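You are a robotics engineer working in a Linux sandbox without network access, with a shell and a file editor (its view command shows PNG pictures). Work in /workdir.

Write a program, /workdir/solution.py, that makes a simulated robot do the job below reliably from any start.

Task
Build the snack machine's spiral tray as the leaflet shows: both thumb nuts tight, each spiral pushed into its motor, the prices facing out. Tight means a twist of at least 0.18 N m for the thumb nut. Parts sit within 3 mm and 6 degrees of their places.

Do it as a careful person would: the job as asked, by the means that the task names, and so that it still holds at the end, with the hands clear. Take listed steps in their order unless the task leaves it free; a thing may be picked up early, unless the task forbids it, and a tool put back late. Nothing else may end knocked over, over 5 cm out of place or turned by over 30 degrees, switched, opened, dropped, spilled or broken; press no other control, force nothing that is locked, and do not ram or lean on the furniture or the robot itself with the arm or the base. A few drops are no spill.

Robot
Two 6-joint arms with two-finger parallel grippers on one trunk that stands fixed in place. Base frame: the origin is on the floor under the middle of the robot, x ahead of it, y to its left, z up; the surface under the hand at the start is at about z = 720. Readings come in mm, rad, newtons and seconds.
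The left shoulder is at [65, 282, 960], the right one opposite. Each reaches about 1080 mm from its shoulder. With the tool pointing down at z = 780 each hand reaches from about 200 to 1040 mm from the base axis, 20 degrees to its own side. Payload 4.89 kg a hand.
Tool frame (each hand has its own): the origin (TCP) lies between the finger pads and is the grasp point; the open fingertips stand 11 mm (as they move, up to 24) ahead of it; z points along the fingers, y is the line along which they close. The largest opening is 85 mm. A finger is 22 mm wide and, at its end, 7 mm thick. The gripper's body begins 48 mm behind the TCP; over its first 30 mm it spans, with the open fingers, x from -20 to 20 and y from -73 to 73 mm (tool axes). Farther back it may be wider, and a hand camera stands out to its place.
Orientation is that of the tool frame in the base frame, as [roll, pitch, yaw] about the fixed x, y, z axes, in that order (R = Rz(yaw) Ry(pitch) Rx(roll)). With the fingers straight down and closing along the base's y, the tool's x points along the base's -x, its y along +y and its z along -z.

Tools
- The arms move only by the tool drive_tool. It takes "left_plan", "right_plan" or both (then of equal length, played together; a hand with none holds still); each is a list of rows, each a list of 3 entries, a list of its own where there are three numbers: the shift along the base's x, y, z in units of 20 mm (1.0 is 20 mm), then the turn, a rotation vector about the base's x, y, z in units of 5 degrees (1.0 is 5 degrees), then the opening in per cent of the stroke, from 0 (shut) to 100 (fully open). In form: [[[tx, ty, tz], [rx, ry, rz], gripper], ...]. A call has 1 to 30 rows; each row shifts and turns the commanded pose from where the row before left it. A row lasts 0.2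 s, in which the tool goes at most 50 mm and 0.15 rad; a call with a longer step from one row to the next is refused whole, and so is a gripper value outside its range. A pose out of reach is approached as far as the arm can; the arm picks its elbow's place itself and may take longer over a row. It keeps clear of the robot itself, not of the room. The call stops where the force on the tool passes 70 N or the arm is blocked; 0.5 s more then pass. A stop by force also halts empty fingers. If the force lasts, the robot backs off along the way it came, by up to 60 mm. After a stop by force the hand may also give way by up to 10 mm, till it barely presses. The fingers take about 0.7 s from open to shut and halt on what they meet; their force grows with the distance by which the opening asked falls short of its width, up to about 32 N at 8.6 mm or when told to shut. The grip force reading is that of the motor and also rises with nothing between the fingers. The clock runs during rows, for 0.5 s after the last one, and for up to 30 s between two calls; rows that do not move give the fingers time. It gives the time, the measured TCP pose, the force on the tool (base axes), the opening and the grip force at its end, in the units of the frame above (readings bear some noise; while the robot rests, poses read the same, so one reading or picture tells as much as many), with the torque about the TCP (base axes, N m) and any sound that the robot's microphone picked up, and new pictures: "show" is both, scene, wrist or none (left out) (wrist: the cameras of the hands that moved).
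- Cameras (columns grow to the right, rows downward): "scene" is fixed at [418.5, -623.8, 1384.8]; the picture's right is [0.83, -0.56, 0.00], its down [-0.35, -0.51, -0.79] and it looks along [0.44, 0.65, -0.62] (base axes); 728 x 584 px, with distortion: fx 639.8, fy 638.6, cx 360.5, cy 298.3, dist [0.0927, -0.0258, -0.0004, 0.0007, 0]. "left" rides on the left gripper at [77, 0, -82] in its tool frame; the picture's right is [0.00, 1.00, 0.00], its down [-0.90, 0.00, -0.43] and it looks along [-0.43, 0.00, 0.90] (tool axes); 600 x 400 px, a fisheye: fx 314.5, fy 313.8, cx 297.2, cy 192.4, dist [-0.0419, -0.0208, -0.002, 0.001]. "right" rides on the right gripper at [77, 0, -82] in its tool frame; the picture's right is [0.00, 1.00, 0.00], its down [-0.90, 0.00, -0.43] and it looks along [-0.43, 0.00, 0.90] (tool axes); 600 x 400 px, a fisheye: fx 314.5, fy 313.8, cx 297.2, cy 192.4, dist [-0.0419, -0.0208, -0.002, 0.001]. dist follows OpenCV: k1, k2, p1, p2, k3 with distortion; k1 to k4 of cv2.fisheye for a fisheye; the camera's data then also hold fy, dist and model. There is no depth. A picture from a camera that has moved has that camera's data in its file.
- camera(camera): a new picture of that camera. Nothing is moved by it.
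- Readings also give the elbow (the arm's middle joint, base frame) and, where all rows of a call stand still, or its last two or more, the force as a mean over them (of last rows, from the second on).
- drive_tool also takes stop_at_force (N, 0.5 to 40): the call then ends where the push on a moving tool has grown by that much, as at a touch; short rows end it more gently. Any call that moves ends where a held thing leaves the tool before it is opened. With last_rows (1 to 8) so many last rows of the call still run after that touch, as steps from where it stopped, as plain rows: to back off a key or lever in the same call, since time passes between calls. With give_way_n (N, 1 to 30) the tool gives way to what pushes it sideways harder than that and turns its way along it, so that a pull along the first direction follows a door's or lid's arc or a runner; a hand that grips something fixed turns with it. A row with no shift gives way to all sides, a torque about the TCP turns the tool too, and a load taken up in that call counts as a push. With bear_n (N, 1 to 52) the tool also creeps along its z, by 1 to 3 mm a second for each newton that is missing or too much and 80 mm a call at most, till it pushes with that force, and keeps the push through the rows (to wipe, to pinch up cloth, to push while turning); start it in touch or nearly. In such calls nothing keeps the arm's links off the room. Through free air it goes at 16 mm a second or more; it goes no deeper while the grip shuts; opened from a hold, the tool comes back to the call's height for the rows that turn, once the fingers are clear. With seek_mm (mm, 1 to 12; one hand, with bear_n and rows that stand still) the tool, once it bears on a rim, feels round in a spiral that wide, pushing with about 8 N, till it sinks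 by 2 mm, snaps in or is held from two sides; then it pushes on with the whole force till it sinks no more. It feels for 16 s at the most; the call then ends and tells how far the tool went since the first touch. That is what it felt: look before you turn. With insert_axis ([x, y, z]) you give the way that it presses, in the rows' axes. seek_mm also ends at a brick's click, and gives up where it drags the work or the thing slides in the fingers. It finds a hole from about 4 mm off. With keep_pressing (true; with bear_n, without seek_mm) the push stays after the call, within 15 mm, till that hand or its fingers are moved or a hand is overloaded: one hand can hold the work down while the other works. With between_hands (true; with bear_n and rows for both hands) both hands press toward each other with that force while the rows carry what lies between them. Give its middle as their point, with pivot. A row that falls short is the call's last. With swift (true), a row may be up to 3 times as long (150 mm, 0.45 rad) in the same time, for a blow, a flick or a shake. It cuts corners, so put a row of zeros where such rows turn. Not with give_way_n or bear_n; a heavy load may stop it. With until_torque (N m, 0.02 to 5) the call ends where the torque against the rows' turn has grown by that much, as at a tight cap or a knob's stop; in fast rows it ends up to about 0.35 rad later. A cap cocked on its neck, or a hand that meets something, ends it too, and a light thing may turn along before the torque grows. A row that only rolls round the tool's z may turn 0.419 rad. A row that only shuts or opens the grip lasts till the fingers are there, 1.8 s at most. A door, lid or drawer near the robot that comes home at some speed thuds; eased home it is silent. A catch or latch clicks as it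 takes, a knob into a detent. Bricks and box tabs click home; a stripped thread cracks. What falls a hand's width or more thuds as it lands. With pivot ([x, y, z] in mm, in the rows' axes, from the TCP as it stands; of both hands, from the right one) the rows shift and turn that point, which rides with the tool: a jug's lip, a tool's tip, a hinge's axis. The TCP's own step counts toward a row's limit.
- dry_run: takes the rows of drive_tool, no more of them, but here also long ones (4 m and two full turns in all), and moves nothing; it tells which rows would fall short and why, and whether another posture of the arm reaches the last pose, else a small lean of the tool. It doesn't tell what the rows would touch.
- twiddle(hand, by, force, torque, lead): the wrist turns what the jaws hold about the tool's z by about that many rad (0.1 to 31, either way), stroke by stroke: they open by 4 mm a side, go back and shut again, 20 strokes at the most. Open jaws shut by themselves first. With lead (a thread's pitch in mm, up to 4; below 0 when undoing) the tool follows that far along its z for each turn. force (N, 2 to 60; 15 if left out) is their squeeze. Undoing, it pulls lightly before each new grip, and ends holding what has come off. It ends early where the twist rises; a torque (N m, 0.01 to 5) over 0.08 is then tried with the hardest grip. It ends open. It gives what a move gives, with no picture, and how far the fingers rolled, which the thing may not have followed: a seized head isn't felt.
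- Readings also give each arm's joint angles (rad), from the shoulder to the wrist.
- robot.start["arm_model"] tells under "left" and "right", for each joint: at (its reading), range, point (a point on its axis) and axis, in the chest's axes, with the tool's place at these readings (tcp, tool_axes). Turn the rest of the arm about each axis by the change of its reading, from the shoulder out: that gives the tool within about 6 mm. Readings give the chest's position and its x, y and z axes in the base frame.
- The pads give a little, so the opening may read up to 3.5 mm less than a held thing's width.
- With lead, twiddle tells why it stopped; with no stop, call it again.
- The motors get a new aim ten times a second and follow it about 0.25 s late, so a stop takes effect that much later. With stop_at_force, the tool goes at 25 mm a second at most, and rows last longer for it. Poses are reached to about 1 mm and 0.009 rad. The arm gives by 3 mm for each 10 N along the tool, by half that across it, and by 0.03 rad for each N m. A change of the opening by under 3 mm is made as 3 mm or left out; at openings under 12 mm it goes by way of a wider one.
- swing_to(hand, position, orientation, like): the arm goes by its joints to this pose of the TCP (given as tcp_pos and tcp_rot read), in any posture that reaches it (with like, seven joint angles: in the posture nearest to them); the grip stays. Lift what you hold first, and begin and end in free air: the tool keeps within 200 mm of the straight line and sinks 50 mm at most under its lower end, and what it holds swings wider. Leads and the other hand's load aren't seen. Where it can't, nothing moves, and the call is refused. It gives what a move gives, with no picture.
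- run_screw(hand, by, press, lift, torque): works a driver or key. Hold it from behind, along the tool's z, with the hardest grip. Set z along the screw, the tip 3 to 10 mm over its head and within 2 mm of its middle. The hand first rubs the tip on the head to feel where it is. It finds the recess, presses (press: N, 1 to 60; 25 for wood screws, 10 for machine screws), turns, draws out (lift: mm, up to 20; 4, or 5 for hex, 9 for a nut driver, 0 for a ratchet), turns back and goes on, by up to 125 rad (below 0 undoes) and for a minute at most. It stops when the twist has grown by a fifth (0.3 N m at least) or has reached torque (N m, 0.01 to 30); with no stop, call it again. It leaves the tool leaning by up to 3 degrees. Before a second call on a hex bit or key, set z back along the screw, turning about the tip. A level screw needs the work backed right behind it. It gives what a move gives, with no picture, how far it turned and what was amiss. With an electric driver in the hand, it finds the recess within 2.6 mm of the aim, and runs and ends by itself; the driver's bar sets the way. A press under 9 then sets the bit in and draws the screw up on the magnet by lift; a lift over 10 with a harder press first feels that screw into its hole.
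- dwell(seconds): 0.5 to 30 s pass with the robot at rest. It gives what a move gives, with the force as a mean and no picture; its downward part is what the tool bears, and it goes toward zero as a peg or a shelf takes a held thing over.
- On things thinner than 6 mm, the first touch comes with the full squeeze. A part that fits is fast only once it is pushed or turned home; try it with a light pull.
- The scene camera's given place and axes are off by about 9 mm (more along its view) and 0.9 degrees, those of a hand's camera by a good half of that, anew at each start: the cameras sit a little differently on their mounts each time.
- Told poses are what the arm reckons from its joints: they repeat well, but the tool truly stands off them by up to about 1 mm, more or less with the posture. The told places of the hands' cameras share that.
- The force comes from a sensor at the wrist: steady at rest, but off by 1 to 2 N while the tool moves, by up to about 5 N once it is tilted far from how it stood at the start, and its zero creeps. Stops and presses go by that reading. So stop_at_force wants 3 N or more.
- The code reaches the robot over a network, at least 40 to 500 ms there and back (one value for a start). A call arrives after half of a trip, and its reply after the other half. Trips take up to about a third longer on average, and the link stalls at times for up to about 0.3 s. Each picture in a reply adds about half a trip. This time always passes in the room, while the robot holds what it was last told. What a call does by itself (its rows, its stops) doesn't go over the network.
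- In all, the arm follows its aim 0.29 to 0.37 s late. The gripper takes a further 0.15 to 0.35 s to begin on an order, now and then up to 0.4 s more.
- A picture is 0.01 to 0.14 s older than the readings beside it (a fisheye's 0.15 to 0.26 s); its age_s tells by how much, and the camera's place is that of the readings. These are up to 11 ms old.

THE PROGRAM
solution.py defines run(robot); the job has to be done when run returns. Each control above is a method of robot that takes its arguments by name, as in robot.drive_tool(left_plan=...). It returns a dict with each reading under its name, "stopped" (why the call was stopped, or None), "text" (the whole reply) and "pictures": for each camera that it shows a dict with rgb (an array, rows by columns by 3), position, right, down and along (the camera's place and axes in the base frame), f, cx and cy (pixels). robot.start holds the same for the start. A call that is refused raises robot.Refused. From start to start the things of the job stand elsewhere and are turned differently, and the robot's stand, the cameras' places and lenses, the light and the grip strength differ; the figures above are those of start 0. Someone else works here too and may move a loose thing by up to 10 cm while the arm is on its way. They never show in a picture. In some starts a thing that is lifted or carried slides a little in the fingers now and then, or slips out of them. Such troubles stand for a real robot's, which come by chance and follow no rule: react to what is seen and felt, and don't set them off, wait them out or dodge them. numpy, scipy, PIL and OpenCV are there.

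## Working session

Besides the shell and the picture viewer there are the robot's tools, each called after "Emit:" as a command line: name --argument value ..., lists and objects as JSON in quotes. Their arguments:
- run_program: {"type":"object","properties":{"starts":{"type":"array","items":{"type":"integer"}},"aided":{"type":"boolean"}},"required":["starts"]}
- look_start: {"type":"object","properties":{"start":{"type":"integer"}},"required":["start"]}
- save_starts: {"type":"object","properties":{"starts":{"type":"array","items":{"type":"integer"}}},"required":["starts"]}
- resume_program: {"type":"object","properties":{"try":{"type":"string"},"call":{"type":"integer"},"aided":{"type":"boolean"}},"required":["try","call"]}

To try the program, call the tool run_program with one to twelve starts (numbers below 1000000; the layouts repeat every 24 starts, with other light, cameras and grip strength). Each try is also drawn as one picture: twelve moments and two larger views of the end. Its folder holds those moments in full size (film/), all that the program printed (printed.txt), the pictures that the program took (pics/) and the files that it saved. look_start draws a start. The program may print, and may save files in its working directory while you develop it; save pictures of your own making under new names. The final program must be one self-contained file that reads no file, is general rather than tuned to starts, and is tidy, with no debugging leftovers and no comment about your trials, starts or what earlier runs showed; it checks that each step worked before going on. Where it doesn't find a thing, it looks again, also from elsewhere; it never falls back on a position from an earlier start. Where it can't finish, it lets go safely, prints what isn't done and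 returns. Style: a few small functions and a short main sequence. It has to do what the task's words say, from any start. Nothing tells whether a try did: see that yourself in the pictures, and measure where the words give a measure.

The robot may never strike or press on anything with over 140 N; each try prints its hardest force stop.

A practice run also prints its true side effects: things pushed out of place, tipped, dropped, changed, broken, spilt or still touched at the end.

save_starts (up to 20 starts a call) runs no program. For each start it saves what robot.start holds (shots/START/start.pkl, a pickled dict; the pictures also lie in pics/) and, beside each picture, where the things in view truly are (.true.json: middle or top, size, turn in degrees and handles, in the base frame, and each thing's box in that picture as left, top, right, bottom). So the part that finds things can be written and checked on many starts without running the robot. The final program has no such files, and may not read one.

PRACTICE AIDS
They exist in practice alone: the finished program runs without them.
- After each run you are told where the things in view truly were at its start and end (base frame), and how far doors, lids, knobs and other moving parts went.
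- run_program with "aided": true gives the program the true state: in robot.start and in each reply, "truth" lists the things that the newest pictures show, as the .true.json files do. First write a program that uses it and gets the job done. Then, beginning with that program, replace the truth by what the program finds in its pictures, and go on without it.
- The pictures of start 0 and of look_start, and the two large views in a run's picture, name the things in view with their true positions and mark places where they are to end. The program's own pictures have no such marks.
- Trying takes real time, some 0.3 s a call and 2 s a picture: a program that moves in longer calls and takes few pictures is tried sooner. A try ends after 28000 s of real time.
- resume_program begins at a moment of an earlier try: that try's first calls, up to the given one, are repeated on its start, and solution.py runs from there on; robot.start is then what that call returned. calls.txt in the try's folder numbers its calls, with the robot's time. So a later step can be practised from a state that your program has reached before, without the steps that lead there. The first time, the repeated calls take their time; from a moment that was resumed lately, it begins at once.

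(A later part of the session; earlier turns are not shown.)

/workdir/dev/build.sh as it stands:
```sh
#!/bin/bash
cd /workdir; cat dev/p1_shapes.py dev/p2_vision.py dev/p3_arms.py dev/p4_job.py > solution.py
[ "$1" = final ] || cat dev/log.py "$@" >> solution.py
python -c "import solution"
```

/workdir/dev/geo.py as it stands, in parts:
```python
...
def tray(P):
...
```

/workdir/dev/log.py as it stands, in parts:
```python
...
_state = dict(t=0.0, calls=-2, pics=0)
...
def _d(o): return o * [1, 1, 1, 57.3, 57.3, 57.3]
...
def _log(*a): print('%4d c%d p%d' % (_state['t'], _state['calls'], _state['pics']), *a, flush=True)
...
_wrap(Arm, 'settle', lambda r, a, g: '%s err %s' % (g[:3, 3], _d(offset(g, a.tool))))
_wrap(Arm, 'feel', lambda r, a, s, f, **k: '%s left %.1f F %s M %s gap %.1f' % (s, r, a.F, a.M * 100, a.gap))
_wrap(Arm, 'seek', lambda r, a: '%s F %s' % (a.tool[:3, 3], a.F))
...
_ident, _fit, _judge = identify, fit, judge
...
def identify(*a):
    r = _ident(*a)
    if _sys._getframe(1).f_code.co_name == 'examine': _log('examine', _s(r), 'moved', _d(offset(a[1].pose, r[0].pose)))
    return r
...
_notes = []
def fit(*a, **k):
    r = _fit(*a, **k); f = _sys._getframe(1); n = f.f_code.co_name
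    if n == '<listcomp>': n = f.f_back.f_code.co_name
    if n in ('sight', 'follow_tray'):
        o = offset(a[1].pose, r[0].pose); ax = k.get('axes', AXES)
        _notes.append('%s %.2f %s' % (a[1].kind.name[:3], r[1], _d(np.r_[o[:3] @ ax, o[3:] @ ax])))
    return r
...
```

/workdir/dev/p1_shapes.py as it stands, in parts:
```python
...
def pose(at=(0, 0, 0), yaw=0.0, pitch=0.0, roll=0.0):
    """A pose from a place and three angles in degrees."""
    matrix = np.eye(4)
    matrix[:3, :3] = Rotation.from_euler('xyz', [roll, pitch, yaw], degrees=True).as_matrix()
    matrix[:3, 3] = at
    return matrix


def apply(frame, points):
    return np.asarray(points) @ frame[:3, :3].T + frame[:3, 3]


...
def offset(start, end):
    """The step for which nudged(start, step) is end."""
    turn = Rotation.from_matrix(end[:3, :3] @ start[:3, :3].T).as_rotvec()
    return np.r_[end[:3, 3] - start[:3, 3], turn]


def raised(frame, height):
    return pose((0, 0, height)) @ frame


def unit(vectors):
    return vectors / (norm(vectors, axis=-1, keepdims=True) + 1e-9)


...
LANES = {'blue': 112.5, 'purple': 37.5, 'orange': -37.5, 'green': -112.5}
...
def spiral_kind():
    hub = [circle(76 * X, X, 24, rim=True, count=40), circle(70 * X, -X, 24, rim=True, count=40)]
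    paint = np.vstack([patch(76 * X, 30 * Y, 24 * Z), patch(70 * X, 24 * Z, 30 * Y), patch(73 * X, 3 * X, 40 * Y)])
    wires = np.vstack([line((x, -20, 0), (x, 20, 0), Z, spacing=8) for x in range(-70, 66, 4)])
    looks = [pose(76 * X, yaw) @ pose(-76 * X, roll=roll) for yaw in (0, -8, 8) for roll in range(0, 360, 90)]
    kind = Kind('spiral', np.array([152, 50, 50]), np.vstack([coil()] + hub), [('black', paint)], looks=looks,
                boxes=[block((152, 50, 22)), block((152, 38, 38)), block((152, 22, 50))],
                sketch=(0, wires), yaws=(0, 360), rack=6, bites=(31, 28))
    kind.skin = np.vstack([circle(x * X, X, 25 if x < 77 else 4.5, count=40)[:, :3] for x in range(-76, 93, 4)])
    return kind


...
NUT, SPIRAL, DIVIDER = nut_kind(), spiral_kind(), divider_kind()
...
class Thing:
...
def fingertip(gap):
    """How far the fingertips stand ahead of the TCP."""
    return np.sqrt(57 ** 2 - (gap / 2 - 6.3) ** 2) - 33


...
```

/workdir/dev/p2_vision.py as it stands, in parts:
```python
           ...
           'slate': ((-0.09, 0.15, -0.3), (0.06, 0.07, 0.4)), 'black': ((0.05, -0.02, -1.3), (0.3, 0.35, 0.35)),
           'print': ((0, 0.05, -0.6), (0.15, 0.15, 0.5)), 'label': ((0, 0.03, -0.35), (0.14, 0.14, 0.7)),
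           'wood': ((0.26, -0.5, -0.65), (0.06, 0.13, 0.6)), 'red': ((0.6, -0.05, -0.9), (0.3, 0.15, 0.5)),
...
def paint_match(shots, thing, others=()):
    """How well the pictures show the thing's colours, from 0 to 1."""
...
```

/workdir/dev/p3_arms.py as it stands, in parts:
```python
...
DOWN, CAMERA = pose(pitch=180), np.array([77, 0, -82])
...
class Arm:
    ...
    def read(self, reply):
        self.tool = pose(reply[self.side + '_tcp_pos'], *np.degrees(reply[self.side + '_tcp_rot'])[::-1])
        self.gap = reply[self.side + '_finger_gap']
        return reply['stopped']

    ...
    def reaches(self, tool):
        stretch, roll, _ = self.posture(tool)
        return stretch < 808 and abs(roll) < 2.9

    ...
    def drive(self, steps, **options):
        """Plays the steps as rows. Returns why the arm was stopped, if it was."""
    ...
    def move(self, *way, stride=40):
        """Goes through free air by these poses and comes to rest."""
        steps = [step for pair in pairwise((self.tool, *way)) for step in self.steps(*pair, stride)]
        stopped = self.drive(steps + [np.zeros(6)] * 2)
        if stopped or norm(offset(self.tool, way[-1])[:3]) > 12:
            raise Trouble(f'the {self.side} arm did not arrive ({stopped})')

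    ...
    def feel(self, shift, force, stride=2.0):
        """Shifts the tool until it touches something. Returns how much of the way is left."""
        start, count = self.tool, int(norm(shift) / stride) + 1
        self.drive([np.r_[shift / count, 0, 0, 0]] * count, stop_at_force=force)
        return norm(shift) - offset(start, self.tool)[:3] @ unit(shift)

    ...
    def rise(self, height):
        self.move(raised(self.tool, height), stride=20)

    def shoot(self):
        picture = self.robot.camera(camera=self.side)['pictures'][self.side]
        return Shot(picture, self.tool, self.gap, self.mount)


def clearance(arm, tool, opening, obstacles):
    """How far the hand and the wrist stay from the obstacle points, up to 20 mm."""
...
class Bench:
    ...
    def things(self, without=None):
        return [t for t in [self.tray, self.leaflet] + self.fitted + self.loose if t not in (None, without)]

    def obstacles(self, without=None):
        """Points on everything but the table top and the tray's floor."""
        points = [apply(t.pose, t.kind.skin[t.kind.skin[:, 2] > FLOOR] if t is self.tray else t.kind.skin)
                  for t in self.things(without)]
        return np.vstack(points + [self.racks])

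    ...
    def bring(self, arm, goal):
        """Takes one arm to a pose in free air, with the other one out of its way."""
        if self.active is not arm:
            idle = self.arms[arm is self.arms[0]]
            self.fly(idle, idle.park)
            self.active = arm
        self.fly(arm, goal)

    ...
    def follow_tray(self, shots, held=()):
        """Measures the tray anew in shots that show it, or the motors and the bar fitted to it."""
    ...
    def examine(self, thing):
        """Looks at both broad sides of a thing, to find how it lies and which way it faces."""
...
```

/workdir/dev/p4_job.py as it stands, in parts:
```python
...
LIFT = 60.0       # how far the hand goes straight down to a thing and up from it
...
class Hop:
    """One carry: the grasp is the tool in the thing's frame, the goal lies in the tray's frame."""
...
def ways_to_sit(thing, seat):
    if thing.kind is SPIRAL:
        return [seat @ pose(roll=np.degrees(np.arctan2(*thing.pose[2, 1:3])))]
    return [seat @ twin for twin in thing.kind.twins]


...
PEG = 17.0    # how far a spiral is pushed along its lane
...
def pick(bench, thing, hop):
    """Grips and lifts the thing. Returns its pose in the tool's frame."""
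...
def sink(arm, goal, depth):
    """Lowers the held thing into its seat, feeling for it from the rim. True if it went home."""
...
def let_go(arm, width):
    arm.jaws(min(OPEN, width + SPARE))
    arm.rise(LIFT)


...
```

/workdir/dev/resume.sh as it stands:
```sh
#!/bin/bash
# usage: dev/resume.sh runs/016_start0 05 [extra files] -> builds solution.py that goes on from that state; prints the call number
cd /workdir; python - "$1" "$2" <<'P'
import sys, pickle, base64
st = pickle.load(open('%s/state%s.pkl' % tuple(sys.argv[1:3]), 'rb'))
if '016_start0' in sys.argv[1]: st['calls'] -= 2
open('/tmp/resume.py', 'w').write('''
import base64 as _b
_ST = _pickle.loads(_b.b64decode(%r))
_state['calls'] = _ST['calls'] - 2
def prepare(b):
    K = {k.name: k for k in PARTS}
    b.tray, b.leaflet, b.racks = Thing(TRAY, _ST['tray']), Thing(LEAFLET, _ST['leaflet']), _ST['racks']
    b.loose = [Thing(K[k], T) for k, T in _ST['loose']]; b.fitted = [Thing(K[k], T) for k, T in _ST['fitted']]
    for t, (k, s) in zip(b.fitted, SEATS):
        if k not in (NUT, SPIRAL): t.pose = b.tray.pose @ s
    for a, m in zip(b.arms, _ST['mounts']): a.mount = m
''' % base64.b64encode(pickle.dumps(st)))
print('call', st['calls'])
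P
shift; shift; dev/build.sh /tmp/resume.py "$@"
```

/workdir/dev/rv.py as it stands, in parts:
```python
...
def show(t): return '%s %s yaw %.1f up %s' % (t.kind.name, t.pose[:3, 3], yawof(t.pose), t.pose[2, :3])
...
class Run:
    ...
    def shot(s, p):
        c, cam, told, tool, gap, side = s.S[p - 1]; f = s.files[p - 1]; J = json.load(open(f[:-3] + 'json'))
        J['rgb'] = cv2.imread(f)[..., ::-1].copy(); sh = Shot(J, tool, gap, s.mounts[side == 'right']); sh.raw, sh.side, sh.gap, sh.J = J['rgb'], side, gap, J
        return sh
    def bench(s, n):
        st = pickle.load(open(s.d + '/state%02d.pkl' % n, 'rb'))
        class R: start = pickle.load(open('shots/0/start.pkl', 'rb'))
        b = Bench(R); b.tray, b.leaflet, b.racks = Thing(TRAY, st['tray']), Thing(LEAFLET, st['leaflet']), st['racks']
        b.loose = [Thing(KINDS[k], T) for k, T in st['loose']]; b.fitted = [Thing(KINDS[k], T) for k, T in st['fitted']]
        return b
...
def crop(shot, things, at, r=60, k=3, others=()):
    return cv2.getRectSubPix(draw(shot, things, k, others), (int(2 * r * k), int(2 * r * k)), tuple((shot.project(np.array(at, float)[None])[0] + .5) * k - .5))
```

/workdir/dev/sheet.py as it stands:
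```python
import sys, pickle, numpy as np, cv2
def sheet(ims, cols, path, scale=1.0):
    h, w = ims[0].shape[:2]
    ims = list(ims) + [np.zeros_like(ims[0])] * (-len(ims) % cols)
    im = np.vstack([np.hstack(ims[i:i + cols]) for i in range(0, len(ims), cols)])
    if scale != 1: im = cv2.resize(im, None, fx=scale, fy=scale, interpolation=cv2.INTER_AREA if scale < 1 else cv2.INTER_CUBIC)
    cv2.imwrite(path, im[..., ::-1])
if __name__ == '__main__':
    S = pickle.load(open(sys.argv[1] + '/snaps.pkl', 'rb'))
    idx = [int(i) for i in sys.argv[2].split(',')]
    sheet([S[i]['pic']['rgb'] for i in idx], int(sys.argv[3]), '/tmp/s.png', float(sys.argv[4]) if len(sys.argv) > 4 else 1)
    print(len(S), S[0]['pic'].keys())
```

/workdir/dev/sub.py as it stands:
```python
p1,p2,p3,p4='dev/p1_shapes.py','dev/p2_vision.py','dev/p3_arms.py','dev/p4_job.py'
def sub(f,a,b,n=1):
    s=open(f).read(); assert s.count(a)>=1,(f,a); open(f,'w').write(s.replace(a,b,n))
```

```bash
cd /workdir; awk '{print}' runs/017_start0/printed.txt | grep -v '^    ' | grep -v 'settle' | cut -c1-220 | head -62
```

```text
1081 c430 p0 read  taken 
1081 c431 p0 read  taken 
1081 c431 p0 === install nut [95.  75.  87.5]
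1098 c437 p2 examine (nut[ 955.1 -186.1  727.9] y0.0 up1.00, 0.55) moved [-0.   0.3  0.  -0.   0.   0. ]
1098 c437 p2 plan hop 1.8 right w28 goal[95.  75.  87.5] y45 tilt 28 at [-6.8  0.  22.4] 
1102 c439 p3  above 0.61 [-0.   0.1  0.   0.  -0.  -0. ]
1107 c442 p3 feel [ -0.   -0.  -16.8] left -0.2 F [-0.2  0.   1. ] M [-1.  5.  0.] gap 37.1 
1109 c443 p3 jaws gap 28.0 F [-0.2  0.   0.8] 
1115 c446 p4 sight nut 0.56 [-0.2  0.6 -0.   0.  -0.  -0. ]; nut 0.67 [ 0.2  0.7 -1.3 -0.   0.3  0. ]; tra 0.64 [-1.9  0.5  0.3 -0.  -0.  -0.2]; tra 0.64 [-2.   0.5  0.3 -0.  -0.  -0.2] 
1118 c448 p5 sight nut 0.65 [-0.1 -0.  -0.  -0.  -0.   0. ]; nut 0.66 [ 0.4  0.  -0.9 -0.   0.3  0. ]; tra 0.63 [-0.3 -0.4  0.7 -0.1 -0.  -0. ]; tra 0.62 [-0.4 -0.4  0.8 -0.1 -0.  -0. ] 
1125 c453 p5 feel [ -0.   -0.  -14.9] left 5.9 F [0.9 0.8 1.7] M [-6. 14.  2.] gap 28.0 
1141 c460 p7 tray tra 0.59 [ 0.7 -0.6 -0.3 -0.   0.   0. ]; tra 0.59 [ 1.  -0.4 -0.1 -0.   0.  -0.1] tray[695.7 137.2 719.7] y1.1 up1.00
1141 c460 p7 examine (nut[789.2 214.3 807.6] y46.1 up1.00, 0.49) moved [-0.2  0.3  0.5  0.  -0.  -0. ]
1151 c466 p7 feel [ -0.   -0.  -18.5] left -0.3 F [0.3 0.2 0.5] M [-4.  4.  2.] gap 37.1 
1220 c467 p7 read  fingers rolled: 18.5 | strokes: 7 
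1284 c468 p7 read  fingers rolled: 15.708 | strokes: 6 
1320 c469 p7 read the twist at the wrist rose to the torque asked for fingers rolled: 3.473 | strokes: 4 
1328 c474 p9 tray tra 0.62 [-0.4 -0.2 -0.1  0.   0.1  0.1]; tra 0.59 [-0.   0.2  0.1 -0.   0.1 -0.1] tray[695.3 137.  719.9] y1.2 up1.00
1328 c474 p9 examine (nut[789.  214.1 802.5] y46.2 up1.00, 0.44) moved [ 0.3 -0.  -5.3  0.   0.   0.1]
1328 c474 p9 === install nut [ 95.  -75.   87.5]
1341 c479 p11 examine (nut[ 774.5 -283.9  727.5] y0.0 up1.00, 0.49) moved [ 0.2  0.4 -0.1  0.  -0.   0. ]
1341 c479 p11 plan hop 0.8 right w28 goal[ 95.  -75.   87.5] y45 tilt 0 at [ 0.  0. 20.] 
1344 c481 p12  above 0.59 [ 0.   0.2  0.  -0.   0.  -0. ]
1348 c483 p12 feel [ -0.   -0.  -17.3] left -0.6 F [0.9 0.5 0.6] M [-8. 15.  3.] gap 36.8 
1350 c484 p12 jaws gap 27.6 F [1.6 0.4 0.6] 
1355 c487 p13 sight nut 0.69 [ 0.   0.4  0.  -0.   0.   0. ]; nut 0.75 [ 1.2  0.4 -1.4 -0.   2.9  0. ]; tra 0.64 [-0.1  0.8 -0.4 -0.   0.   0.1]; tra 0.65 [ 0.2  0.7 -0.1 -0.   0.   0.1] 
1358 c489 p14 sight nut 0.69 [ 0.  -0.1  0.   0.   0.  -0. ]; nut 0.76 [ 1.  -0.1 -1.2  0.   3.1 -0. ]; tra 0.67 [ 0.1  0.1 -0.1 -0.  -0.  -0. ]; tra 0.67 [ 0.   0.1 -0.2 -0.  -0.   0. ] 
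1367 c495 p14 feel [ -0.   -0.  -14.7] left 6.0 F [ 1.  -0.4  0.8] M [-7. 13. -1.] gap 27.6 
1381 c501 p16 tray tra 0.67 [ 0.8  0.   0.1 -0.   0.1 -0.1]; tra 0.68 [ 0.9  0.   0.2 -0.   0.1 -0. ] tray[696.1 137.9 720.1] y1.2 up1.00
1381 c501 p16 examine (nut[792.5  65.1 808. ] y46.2 up1.00, 0.58) moved [-0.2  0.1  0.5 -0.   0.   0. ]
1399 c509 p16 feel [ -0.   -0.  -17.6] left 0.9 F [-0.1  0.2  0.1] M [-4. -1. -1.] gap 36.8 
1466 c510 p16 read  fingers rolled: 18.675 | strokes: 7 
1531 c511 p16 read  fingers rolled: 15.708 | strokes: 6 
1567 c512 p16 read the twist at the wrist rose to the torque asked for fingers rolled: 3.473 | strokes: 4 
1579 c517 p18 tray tra 0.67 [-0.3 -1.2  0.1  0.   0.1 -0. ]; tra 0.67 [-0.2 -1.2  0.2  0.   0.1  0. ] tray[695.8 136.7 720.1] y1.2 up1.00
1579 c517 p18 examine (nut[792.2  63.8 802.1] y46.3 up1.00, 0.48) moved [-0.  -0.  -5.7 -0.   0.   0.1]
1579 c517 p18 === install spiral [  1.5 112.5  31. ]
1589 c521 p20 examine (spiral[707.4 491.1 751.1] y-96.6 up-0.98, 0.40) moved [ 0.7 -0.1  0.2 -0.1 -4.9 -0.3]
1589 c521 p20 plan hop 1.5 left w50 goal[  1.5 112.5  31. ] y0 tilt 0 at [ -0.1  -3.  -14.5] 
1599 c524 p21  above 0.25 [ 0.1  0.5  0.  -0.   0.   0.1]
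Looking again: the spiral has been moved.
1639 c549 p32 tray tra 0.68 [-0.3  0.1  0.2 -0.  -0.1 -0. ]; tra 0.68 [-0.2  0.1  0.1 -0.  -0.1 -0. ] tray[695.6 136.8 720.2] y1.1 up1.00
1658 c558 p36 survey 
1693 c562 p38 examine (spiral[707.4 491.1 750.6] y-96.5 up-0.97, 0.40) moved [ 0.3 -0.3 -0.4 -0.1 -6.9 -0. ]
1693 c562 p38 plan hop 1.5 left w50 goal[  1.5 112.5  31. ] y0 tilt 0 at [ -0.1  -3.5 -14.4] 
1703 c565 p39  above 0.24 [-0.3  0.5  0.  -0.1  0.  -0.1]
Looking again: the spiral has been moved.
1742 c590 p50 tray tra 0.71 [-0.1  0.2  0.2  0.  -0.  -0. ]; tra 0.71 [-0.1  0.2  0.2  0.  -0.  -0. ] tray[695.5 136.9 720.2] y1.1 up1.00
1762 c599 p54 survey 
1800 c603 p56 examine (spiral[707.6 491.  750.8] y-96.7 up-0.97, 0.42) moved [ 0.1 -0.4  0.4 -0.1 -3.9 -0.2]
1800 c603 p56 plan hop 1.5 left w50 goal[  1.5 112.5  31. ] y0 tilt 0 at [ -0.2  -3.4 -14.4] 
1810 c606 p57  above 0.23 [-0.5  0.6  0.  -0.1  0.   0.1]
Looking again: the spiral has been moved.
1850 c631 p68 tray tra 0.72 [ 0.1 -0.1  0.1 -0.  -0.   0. ]; tra 0.72 [ 0.1 -0.1  0.1 -0.  -0.   0. ] tray[695.6 136.9 720.1] y1.1 up1.00
1870 c640 p72 survey 
1907 c644 p74 examine (spiral[707.6 491.  750.9] y-96.7 up-0.97, 0.40) moved [ 0.6 -0.5  0.2 -0.1 -6.8 -0.3]
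1907 c644 p74 plan hop 1.5 left w50 goal[  1.5 112.5  31. ] y0 tilt 0 at [ -0.1  -3.4 -14.4] 
1917 c647 p75  above 0.29 [-0.2  0.8  0.  -0.   0.   0.1]
1921 c649 p75 feel [ -0.   -0.  -36.9] left 0.2 F [-0.6  0.1  0.7] M [-2. -7.  2.] gap 59.1 
1924 c650 p75 jaws gap 48.3 F [-1.   0.1  3.2] 
1931 c653 p76 sight spi 0.45 [ 0.1  0.2  0.  -0.  -0.  -0.1]; spi 0.60 [ 1.8  2.1 -0.3  0.  -1.6  0.1]; ..12..; tra 0.78 [-0.2  0.1 -0.   0.  -0.   0. ] 
1933 c655 p77 sight spi 0.60 [-0.  -0.2  0.  -0.   0.1  0.2]; spi 0.63 [ 0.6  0.  -1.1 -0.   0.9  0.3]; tra 0.85 [ 0.1 -0.   0.5  0.  -0.  -0. ]; tra 0.85 [ 0.1 -0.   0.5  0.  -0.  -0. ] 
```

```bash
cd /workdir; cat runs/017_start0/printed.txt | grep -v '^    ' | cut -c1-220 | awk '$1>=1933 && $1<=2010' | head -24; cat > /tmp/v.py <<'E'
exec(open('dev/rv.py').read())
R=Run('017'); b=R.bench(7)
sp=min((t for t in b.loose if t.kind is SPIRAL),key=lambda t:norm(t.pose[:2,3]-[707,491]))
t,sc=identify([R.shot(19),R.shot(20)],sp,b.things(sp)); print(show(t),sc)
ims=[]
for p in (19,20,21):
    s=R.shot(p); print(fit([s],t,(3,3,.05,.001,.001,.02),b.things(sp),3)[1], paint_match([s],t,b.things(sp)))
    ims.append(crop(s,[t],t.pose[:3,3],130,2.3,b.things(sp)))
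ims.append(cv2.resize(R.shot(77).raw[:, 100:500],(598,598)))
sheet(ims,2,'/tmp/s.png')
E
python /tmp/v.py
```

```text
1933 c655 p77 sight spi 0.60 [-0.  -0.2  0.  -0.   0.1  0.2]; spi 0.63 [ 0.6  0.  -1.1 -0.   0.9  0.3]; tra 0.85 [ 0.1 -0.   0.5  0.  -0.  -0. ]; tra 0.85 [ 0.1 -0.   0.5  0.  -0.  -0. ] 
1940 c660 p77 settle [678.3 248.2 770.1] err [ 0.2  0.1  0.1 -0.2 -0.1 -0.3] 
1942 c661 p77 feel [-0.  -0.  -9.1] left 4.8 F [-0.8  0.   0.9] M [ -2. -12.   1.] gap 46.9 
1948 c663 p77 feel [21.   0.4  0. ] left 4.5 F [-1.9  0.4  0.3] M [-1. -3.  6.] gap 46.9 
1957 c669 p79 tray tra 0.69 [-0.2 -0.2 -0.3 -0.  -0.   0.1]; tra 0.68 [-0.2 -0.2 -0.4 -0.  -0.1  0.1] tray[695.3 136.8 719.7] y1.2 up1.00
1957 c669 p79 examine (spiral[691.5 253.6 750.5] y-2.2 up-0.99, 0.50) moved [-2.9  4.3 -0.1 -3.6  0.2 -3.4]
1957 c669 p79 plan hop 4.1 left w50 goal[  1.5 112.5  31. ] y0 tilt 15 at [  3.   -3.4 -19.7] 
1961 c671 p80  above 0.40 [ 0.2 -0.2  0.  -0.  -0.  -0.1]
1965 c674 p80 settle [694.8 253.2 807.5] err [-0.  -0.1 -0.   0.1  0.3 -0. ] 
1968 c675 p80 feel [ -0.  -0. -37.] left -0.1 F [0.2 0.4 1. ] M [-6. -1.  1.] gap 59.1 
1971 c676 p80 jaws gap 45.8 F [ 0.4 -0.4  7.2] 
2009 c701 p91 tray tra 0.69 [ 0.2  0.2  0.3 -0.  -0.  -0.1]; tra 0.70 [ 0.2  0.2  0.2 -0.  -0.  -0.1] tray[695.5 136.9 720.3] y1.1 up1.00
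spiral [707.41 491.1  751.1 ] yaw -96.6 up [-0.01 -0.2  -0.98] 0.4014040496093609
0.6211085476935994 0.4528263140432771
0.6530819475284046 0.3305116530840775
0.5435236805779948 0.20337589975760598
```

View /tmp/s.png

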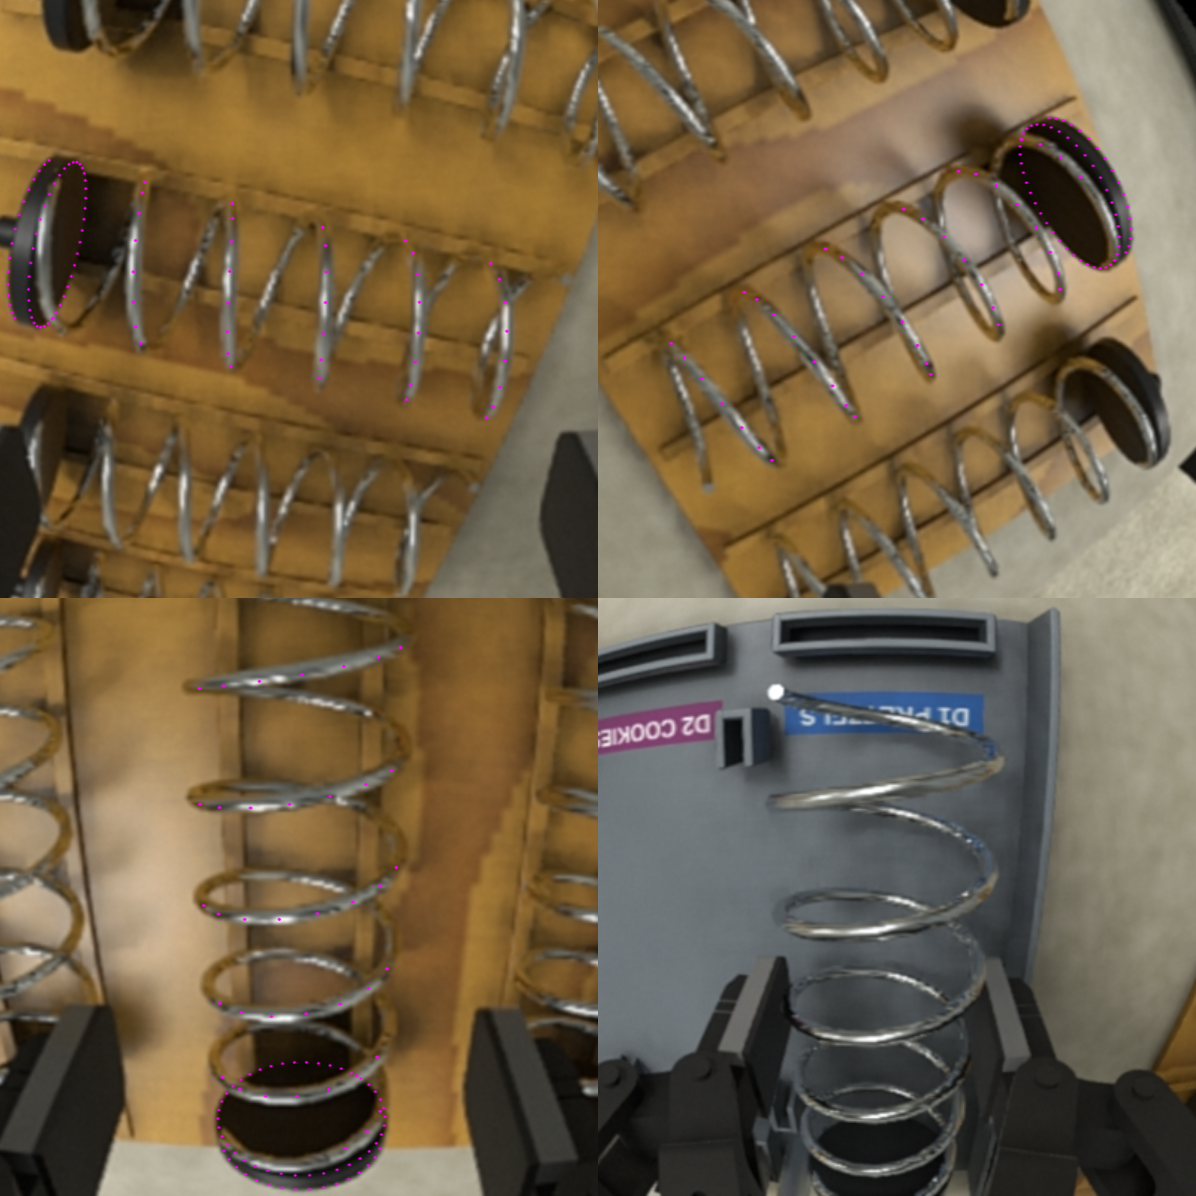

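```bash
cd /workdir; python - <<'E'
exec(open('dev/sub.py').read())
sub(p1,"[('black', paint)], looks=looks","[('dark', paint)], looks=looks")
sub(p2,"           'print':","           'dark': ((0.1, -0.08, -1.6), (0.4, 0.4, 0.6)),\n           'print':")
E
cat > /tmp/v.py <<'E'
exec(open('dev/rv.py').read())
R=Run('017'); b=R.bench(7)
sp=min((t for t in b.loose if t.kind is SPIRAL),key=lambda t:norm(t.pose[:2,3]-[707,491]))
t,sc=identify([R.shot(19),R.shot(20)],sp,b.things(sp)); print(show(t),sc)
for p in (19,20,21):
    s=R.shot(p); print(fit([s],t,(3,3,.05,.001,.001,.02),b.things(sp),3)[1], paint_match([s],t,b.things(sp)))
E
python /tmp/v.py
cat > /tmp/e1.py <<'E'

def build(bench):
    arm = bench.arms[0]; robot = arm.robot
    def truth(name):
        r = robot.camera(camera='scene'); _state['calls'] += 1
        return [(t.get('middle'), t.get('turned', t.get('turn'))) for t in r.get('truth', []) if name in t.get('name', '')] or str(r.get('truth'))[:300]
    for (x, tilt), y in zip(((63.5, 0), (66, 15), (66, 28), (59.5, 0)), LANES.values()):
        seat = pose((1.5, y, 31))
        thing = max((t for t in bench.loose if t.kind is SPIRAL), key=lambda t: -t.pose[0, 3])
        bench.examine(thing)
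        ax = unit(thing.pose[:3, 0] * [1, 1, 0]); F = pose(thing.pose[:3, 3], np.degrees(np.arctan2(ax[1], ax[0])))
        tool = F @ pose((x, 0, 0)) @ DOWN @ pose(pitch=-tilt) @ pose((0, 0, 6 + 3 * (tilt > 0) - fingertip(50)))
        hop = Hop(0, arm, inv(thing.pose) @ tool, 50, ways_to_sit(thing, seat)[0])
        g = bench.tray.pose @ hop.goal @ hop.grasp
        _log('### grasp', x, tilt, 'toolz', g[:3, 2] * 10, 'clear', clearance(arm, g, 59, bench.obstacles(thing)), arm.reaches(tool), arm.reaches(g))
        held = pick(bench, thing, hop); bench.loose.remove(thing); arm.rise(LIFT)
        def inhand():
            s = arm.shoot(); seen, share = _fit([s], Thing(SPIRAL, arm.tool @ held), (1, 2, 2, 0.1, 0.1, 0.1), axes=arm.tool[:3, :3], slack=5)
            o = offset(bench.tray.pose @ hop.goal @ hop.grasp @ held, bench.tray.pose @ hop.goal @ hop.grasp @ inv(arm.tool) @ seen.pose)
            _log('inhand %.2f' % share, _d(o), 'gap', arm.gap); return s, seen
        before = pose(-PEG * X)
        bench.bring(arm, raised(bench.tray.pose @ before @ hop.goal @ inv(held), 80)); inhand()
        arm.move(raised(bench.tray.pose @ before @ hop.goal @ inv(held), 14), stride=20)
        s, seen = inhand(); bench.follow_tray([s], [seen]); _notes.clear()
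        goal = bench.tray.pose @ hop.goal @ inv(held); along = bench.tray.pose[:3, 0]
        sink(arm, pose(-PEG * along) @ goal, 0); arm.rise(0.8); inhand()
        arm.feel(10 * along, 7, 1.0)
        for k in range(16):
            arm.drive([np.r_[along * 0.8, 0, 0, 0], np.zeros(6), np.zeros(6)])
            print('   x %.1f F %s gap %.1f' % (offset(goal, arm.tool)[:3] @ along, arm.F, arm.gap))
            if arm.F[0] < -13: break
        inhand()
        if y > 100:
            for k in range(6):
                arm.drive([np.r_[-along * 1.0, 0, 0, 0], np.zeros(6), np.zeros(6)])
                print('   back x %.1f F %s' % (offset(goal, arm.tool)[:3] @ along, arm.F))
            arm.feel(8 * along, 10, 1.0)
        let_go(arm, 50); thing.pose = bench.tray.pose @ hop.goal; bench.loose.append(thing)
        bench.examine(thing); _log('### result', _d(offset(hop.goal, inv(bench.tray.pose) @ thing.pose)), 'hub', apply(inv(bench.tray.pose) @ thing.pose, 76 * X))
        bench.loose.remove(thing); bench.fitted.append(thing)
    print(truth('spiral'))
E
dev/resume.sh runs/016_start0 05 /tmp/e1.py; python - <<'E'
import numpy as np
exec(open('/workdir/dev/p1_shapes.py').read())
print((pose(pitch=180)@pose(pitch=-15))[:3,:3].round(2))
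E
```

```text
spiral [707.41 491.1  751.1 ] yaw -96.6 up [-0.01 -0.2  -0.98] 0.49361450561051845
0.6211085476935994 0.5543996296054287
0.6530819475284046 0.6301724839455879
0.5435236805779948 0.6216684028469752
call 431
[[-0.97  0.    0.26]
 [ 0.    1.    0.  ]
 [-0.26  0.   -0.97]]
```

Emit:
resume_program --try "runs/016_start0" --call 431 --aided true

```text
start 0: the program crashed; ended at 1135 s after 25 calls; force stops 0; side effects: vt spiral0 is still touched; picture: runs/018_start0/film.png
truly, at the start (base frame, mm): spiral tray middle [815.0, 136.0, 763.0], turned -89.0 degrees; spiral motor middle [745.0, -340.0, 748.0], turned 26.0 degrees; spiral motor middle [600.0, -231.0, 748.0], turned 113.0 degrees; spiral motor middle [880.0, -304.0, 748.0], turned -36.0 degrees; spiral motor middle [999.0, -281.0, 748.0], turned -140.0 degrees; clamp bar middle [604.0, 184.0, 726.0], turned -72.0 degrees; wire spiral middle [627.0, 492.0, 750.0], turned 173.0 degrees; wire spiral middle [706.0, 483.0, 750.0], turned 173.0 degrees; wire spiral middle [786.0, 474.0, 750.0], turned 173.0 degrees; wire spiral middle [865.0, 465.0, 750.0], turned 173.0 degrees; lane divider middle [710.0, -158.0, 754.0], turned 15.0 degrees; lane divider middle [744.0, -149.0, 754.0], turned 15.0 degrees; lane divider middle [778.0, -141.0, 754.0], turned 15.0 degrees; blue price tag middle [843.0, -103.0, 744.0], turned -86.0 degrees; purple price tag middle [889.0, -191.0, 744.0], turned -86.0 degrees; orange price tag middle [849.0, -193.0, 744.0], turned -86.0 degrees
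truly, at the end (base frame, mm): spiral tray middle [696.0, 137.0, 763.0], turned -89.0 degrees; spiral motor middle [791.0, 101.0, 754.0], turned -89.0 degrees; spiral motor middle [789.0, 251.0, 754.0], turned -89.0 degrees; spiral motor middle [793.0, 27.0, 754.0], turned -89.0 degrees; spiral motor middle [790.0, 176.0, 754.0], turned -89.0 degrees; clamp bar middle [791.0, 139.0, 788.0], turned -89.0 degrees; wire spiral middle [696.0, 248.0, 751.0], turned -88.0 degrees; wire spiral middle [706.0, 483.0, 750.0], turned 173.0 degrees; wire spiral middle [786.0, 474.0, 750.0], turned 173.0 degrees; wire spiral middle [865.0, 465.0, 750.0], turned 173.0 degrees; lane divider middle [710.0, -158.0, 754.0], turned 15.0 degrees; lane divider middle [744.0, -149.0, 754.0], turned 15.0 degrees; lane divider middle [778.0, -141.0, 754.0], turned 15.0 degrees; blue price tag middle [843.0, -103.0, 744.0], turned -86.0 degrees; purple price tag middle [889.0, -191.0, 744.0], turned -86.0 degrees; orange price tag middle [849.0, -193.0, 744.0], turned -86.0 degrees
1081 c430 p0 read  taken 
1081 c431 p0 read  taken 
1095 c436 p2 examine (spiral[627.6 500.5 751.5] y-96.3 up-0.98, 0.48) moved [ 0.1  0.1  0.9 -0.  -4.1 -0. ]
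1095 c436 p2 ### grasp 63.5 0 toolz [  0.   0. -10.] clear 1.354623697559532 True True
1105 c439 p3  above 0.57 [ 0.8  0.2  0.  -0.   0.  -0.5]
1107 c440 p3 settle [620.8 437.6 803.4] err [-0.   0.  -0.2  0.1 -0.4  0.1] 
1110 c441 p3 feel [ -0.   -0.  -36.8] left -0.3 F [-0.1 -0.3  0.2] M [ 5. -3.  0.] gap 58.8 
1112 c442 p3 jaws gap 50.0 F [-0.1 -0.4  0.1] 
1119 c445 p4 inhand 0.64 [ -0.3   0.3  -2.2 -17.1  -0.1   0.6] gap 50.0
1121 c447 p5 inhand 0.62 [ 0.9 -0.2 -2.1 -6.7 -1.2  0.7] gap 50.0
1128 c452 p5 settle [740.9 250.5 769.3] err [-0.4  0.1 -0.1  0.2 -0.  -0.1] 
1130 c453 p5 feel [-0.  -0.  -8.9] left 5.6 F [-0.3 -0.1  0.8] M [-1. -5.  0.] gap 50.0 
1131 c455 p6 inhand 0.59 [  0.4  -0.8  -2.  -18.6  -0.1   0.8] gap 50.0
Traceback (most recent call last):
  File "solution.py", line 1338, in run
    try: _run(robot)
         ~~~~^^^^^^^
  File "solution.py", line 1255, in run
    build(bench)
    ~~~~~^^^^^^^
  File "solution.py", line 1377, in build
    arm.feel(10 * along, 7, 1.0)
    ~~~~~~~~^^^^^^^^^^^^^^^^^^^^
  File "solution.py", line 1284, in w
    s = text(r, *a, **k)
TypeError: <lambda>() takes 4 positional arguments but 5 were given
```

```bash
cd /workdir; sed -i "s/lambda r, a, s, f, \*\*k:/lambda r, a, s, f, *_, **k:/" dev/log.py; dev/resume.sh runs/016_start0 05 /tmp/e1.py
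```

```text
call 431
```

Emit:
resume_program --try "runs/016_start0" --call 431 --aided true

```text
start 0: the program ran to its end; ended at 1443 s after 197 calls; force stops 0; side effects: none; picture: runs/019_start0/film.png
truly, at the start (base frame, mm): spiral tray middle [815.0, 136.0, 763.0], turned -89.0 degrees; spiral motor middle [745.0, -340.0, 748.0], turned 26.0 degrees; spiral motor middle [600.0, -231.0, 748.0], turned 113.0 degrees; spiral motor middle [880.0, -304.0, 748.0], turned -36.0 degrees; spiral motor middle [999.0, -281.0, 748.0], turned -140.0 degrees; clamp bar middle [604.0, 184.0, 726.0], turned -72.0 degrees; wire spiral middle [627.0, 492.0, 750.0], turned 173.0 degrees; wire spiral middle [706.0, 483.0, 750.0], turned 173.0 degrees; wire spiral middle [786.0, 474.0, 750.0], turned 173.0 degrees; wire spiral middle [865.0, 465.0, 750.0], turned 173.0 degrees; lane divider middle [710.0, -158.0, 754.0], turned 15.0 degrees; lane divider middle [744.0, -149.0, 754.0], turned 15.0 degrees; lane divider middle [778.0, -141.0, 754.0], turned 15.0 degrees; blue price tag middle [843.0, -103.0, 744.0], turned -86.0 degrees; purple price tag middle [889.0, -191.0, 744.0], turned -86.0 degrees; orange price tag middle [849.0, -193.0, 744.0], turned -86.0 degrees
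truly, at the end (base frame, mm): spiral tray middle [698.0, 137.0, 763.0], turned -89.0 degrees; spiral motor middle [793.0, 101.0, 754.0], turned -89.0 degrees; spiral motor middle [790.0, 251.0, 754.0], turned -89.0 degrees; spiral motor middle [795.0, 27.0, 754.0], turned -89.0 degrees; spiral motor middle [791.0, 176.0, 754.0], turned -89.0 degrees; clamp bar middle [830.0, 150.0, 783.0], turned -58.0 degrees; wire spiral middle [703.0, 249.0, 750.0], turned -89.0 degrees; wire spiral middle [704.0, 174.0, 750.0], turned -89.0 degrees; wire spiral middle [706.0, 100.0, 750.0], turned -89.0 degrees; wire spiral middle [708.0, 25.0, 750.0], turned -89.0 degrees; lane divider middle [710.0, -158.0, 754.0], turned 15.0 degrees; lane divider middle [744.0, -149.0, 754.0], turned 15.0 degrees; lane divider middle [778.0, -141.0, 754.0], turned 15.0 degrees; blue price tag middle [843.0, -103.0, 744.0], turned -86.0 degrees; purple price tag middle [889.0, -191.0, 744.0], turned -86.0 degrees; orange price tag middle [849.0, -193.0, 744.0], turned -86.0 degrees
576 p25 inhand 0.58 [-2.1  2.6  0.6 -9.9 -1.  -1.3] gap 50.0
1354 c582 p27 tray tra 0.63 [ 0.8 -0.5 -0.1 -0.   0.  -0. ]; tra 0.34 [-3.1 -2.  -1.5  0.  -0.1  1.4] tray[697.1 137.1 719.9] y1.2 up1.00
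1354 c582 p27 examine (spiral[698.2 100.  750.9] y0.8 up-0.99, 0.40) moved [-1.3  0.3 -0.  -4.9 -0.2 -0.4]
1354 c582 p27 ### result [-1.2  0.4 -0.  -4.9 -0.1 -0.4] hub [ 76.2 -37.7  31.1]
1364 c586 p29 examine (spiral[865.9 472.3 749.8] y-95.9 up-0.98, 0.45) moved [ 0.3 -0.6 -1.2 -0.  -5.8  0.2]
1364 c586 p29 ### grasp 59.5 0 toolz [  0.1  -0.  -10. ] clear 3.9999999999998437 True True
1374 c589 p30  above 0.50 [-0.1  0.2  0.  -0.   0.  -0.4]
1376 c590 p30 settle [859.3 413.4 801.7] err [-0.1 -0.2 -0.2  0.  -0.2 -0.2] 
1379 c591 p30 feel [ -0.   -0.  -36.8] left 0.1 F [-0.7 -0.2 -0.5] M [  1. -10.   0.] gap 59.1 
1381 c592 p30 jaws gap 50.0 F [ 0.  -0.4 -0.1] 
1388 c595 p31 inhand 0.67 [ -0.6   1.1   0.3 -12.9   0.6  -0.4] gap 50.0
1390 c597 p32 inhand 0.63 [ 0.5  0.5 -0.5 -8.5 -0.9 -0.1] gap 50.0
1392 c598 p32 settle [743.2  26.  769.9] err [-0.1 -0.   0.5 -0.2 -0.   0. ] 
1394 c599 p32 feel [-0.  -0.  -9.5] left 4.3 F [-0.6  0.   1.3] M [ 0. -6.  0.] gap 50.0 
1395 c601 p33 inhand 0.62 [ -0.1   0.6  -0.1 -12.2  -0.9  -0.4] gap 50.0
1399 c602 p33 feel [10.   0.3 -0. ] left 0.4 F [-0.9  0.2 -0.8] M [ -4. -14.  -2.] gap 50.0 
   x -7.0 F [-0.5  0.  -1.3] gap 50.0
   x -5.5 F [-0.5  0.1 -1.1] gap 50.0
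   x -5.5 F [-0.4  0.3 -0.8] gap 50.0
   x -3.7 F [-1.  -0.2 -1.2] gap 50.0
   x -3.2 F [-0.9 -0.3 -1.1] gap 50.0
   x -3.2 F [-0.9  0.3 -1.1] gap 50.0
   x -2.1 F [-0.8 -0.2 -0.6] gap 50.0
   x -1.2 F [-0.3 -0.3 -1.2] gap 50.0
   x -0.8 F [-1.4 -0.1 -0.8] gap 50.0
   x -0.6 F [-4.1 -0.2 -1.3] gap 50.0
   x -0.5 F [-7.5  0.8  0.9] gap 50.0
   x -0.4 F [-9.3 -0.4  1.3] gap 50.0
   x 0.0 F [-10.4   1.1   0.1] gap 50.0
   x 0.4 F [-10.9   1.5   1.8] gap 50.0
   x 0.9 F [-11.5   1.8   1.9] gap 50.0
   x 1.2 F [-12.5  -0.2   2.4] gap 50.0
1423 c619 p34 inhand 0.63 [-0.5  0.8  4.2 -7.3  2.7 -0.6] gap 50.0
1436 c625 p36 tray tra 0.58 [-0.1 -0.2 -0.9 -0.   0.  -0.2]; tra 0.48 [-3.3 -0.4 -0.6  0.   0.  -0.2] tray[696.7 137.1 719.1] y1.3 up1.00
1436 c625 p36 examine (spiral[699.8  24.6 750.8] y1.2 up-1.00, 0.46) moved [-0.9 -0.1  0.7 -6.8 -0.9 -0.1]
1436 c625 p36 ### result [-0.9 -0.1  0.7 -6.8 -0.7 -0.1] hub [  76.6 -112.6   32.6]
[(None, None), (None, None), (None, None), (None, None), (None, None), (None, None), (None, None), (None, None), (None, None)]
The tray is built.
```

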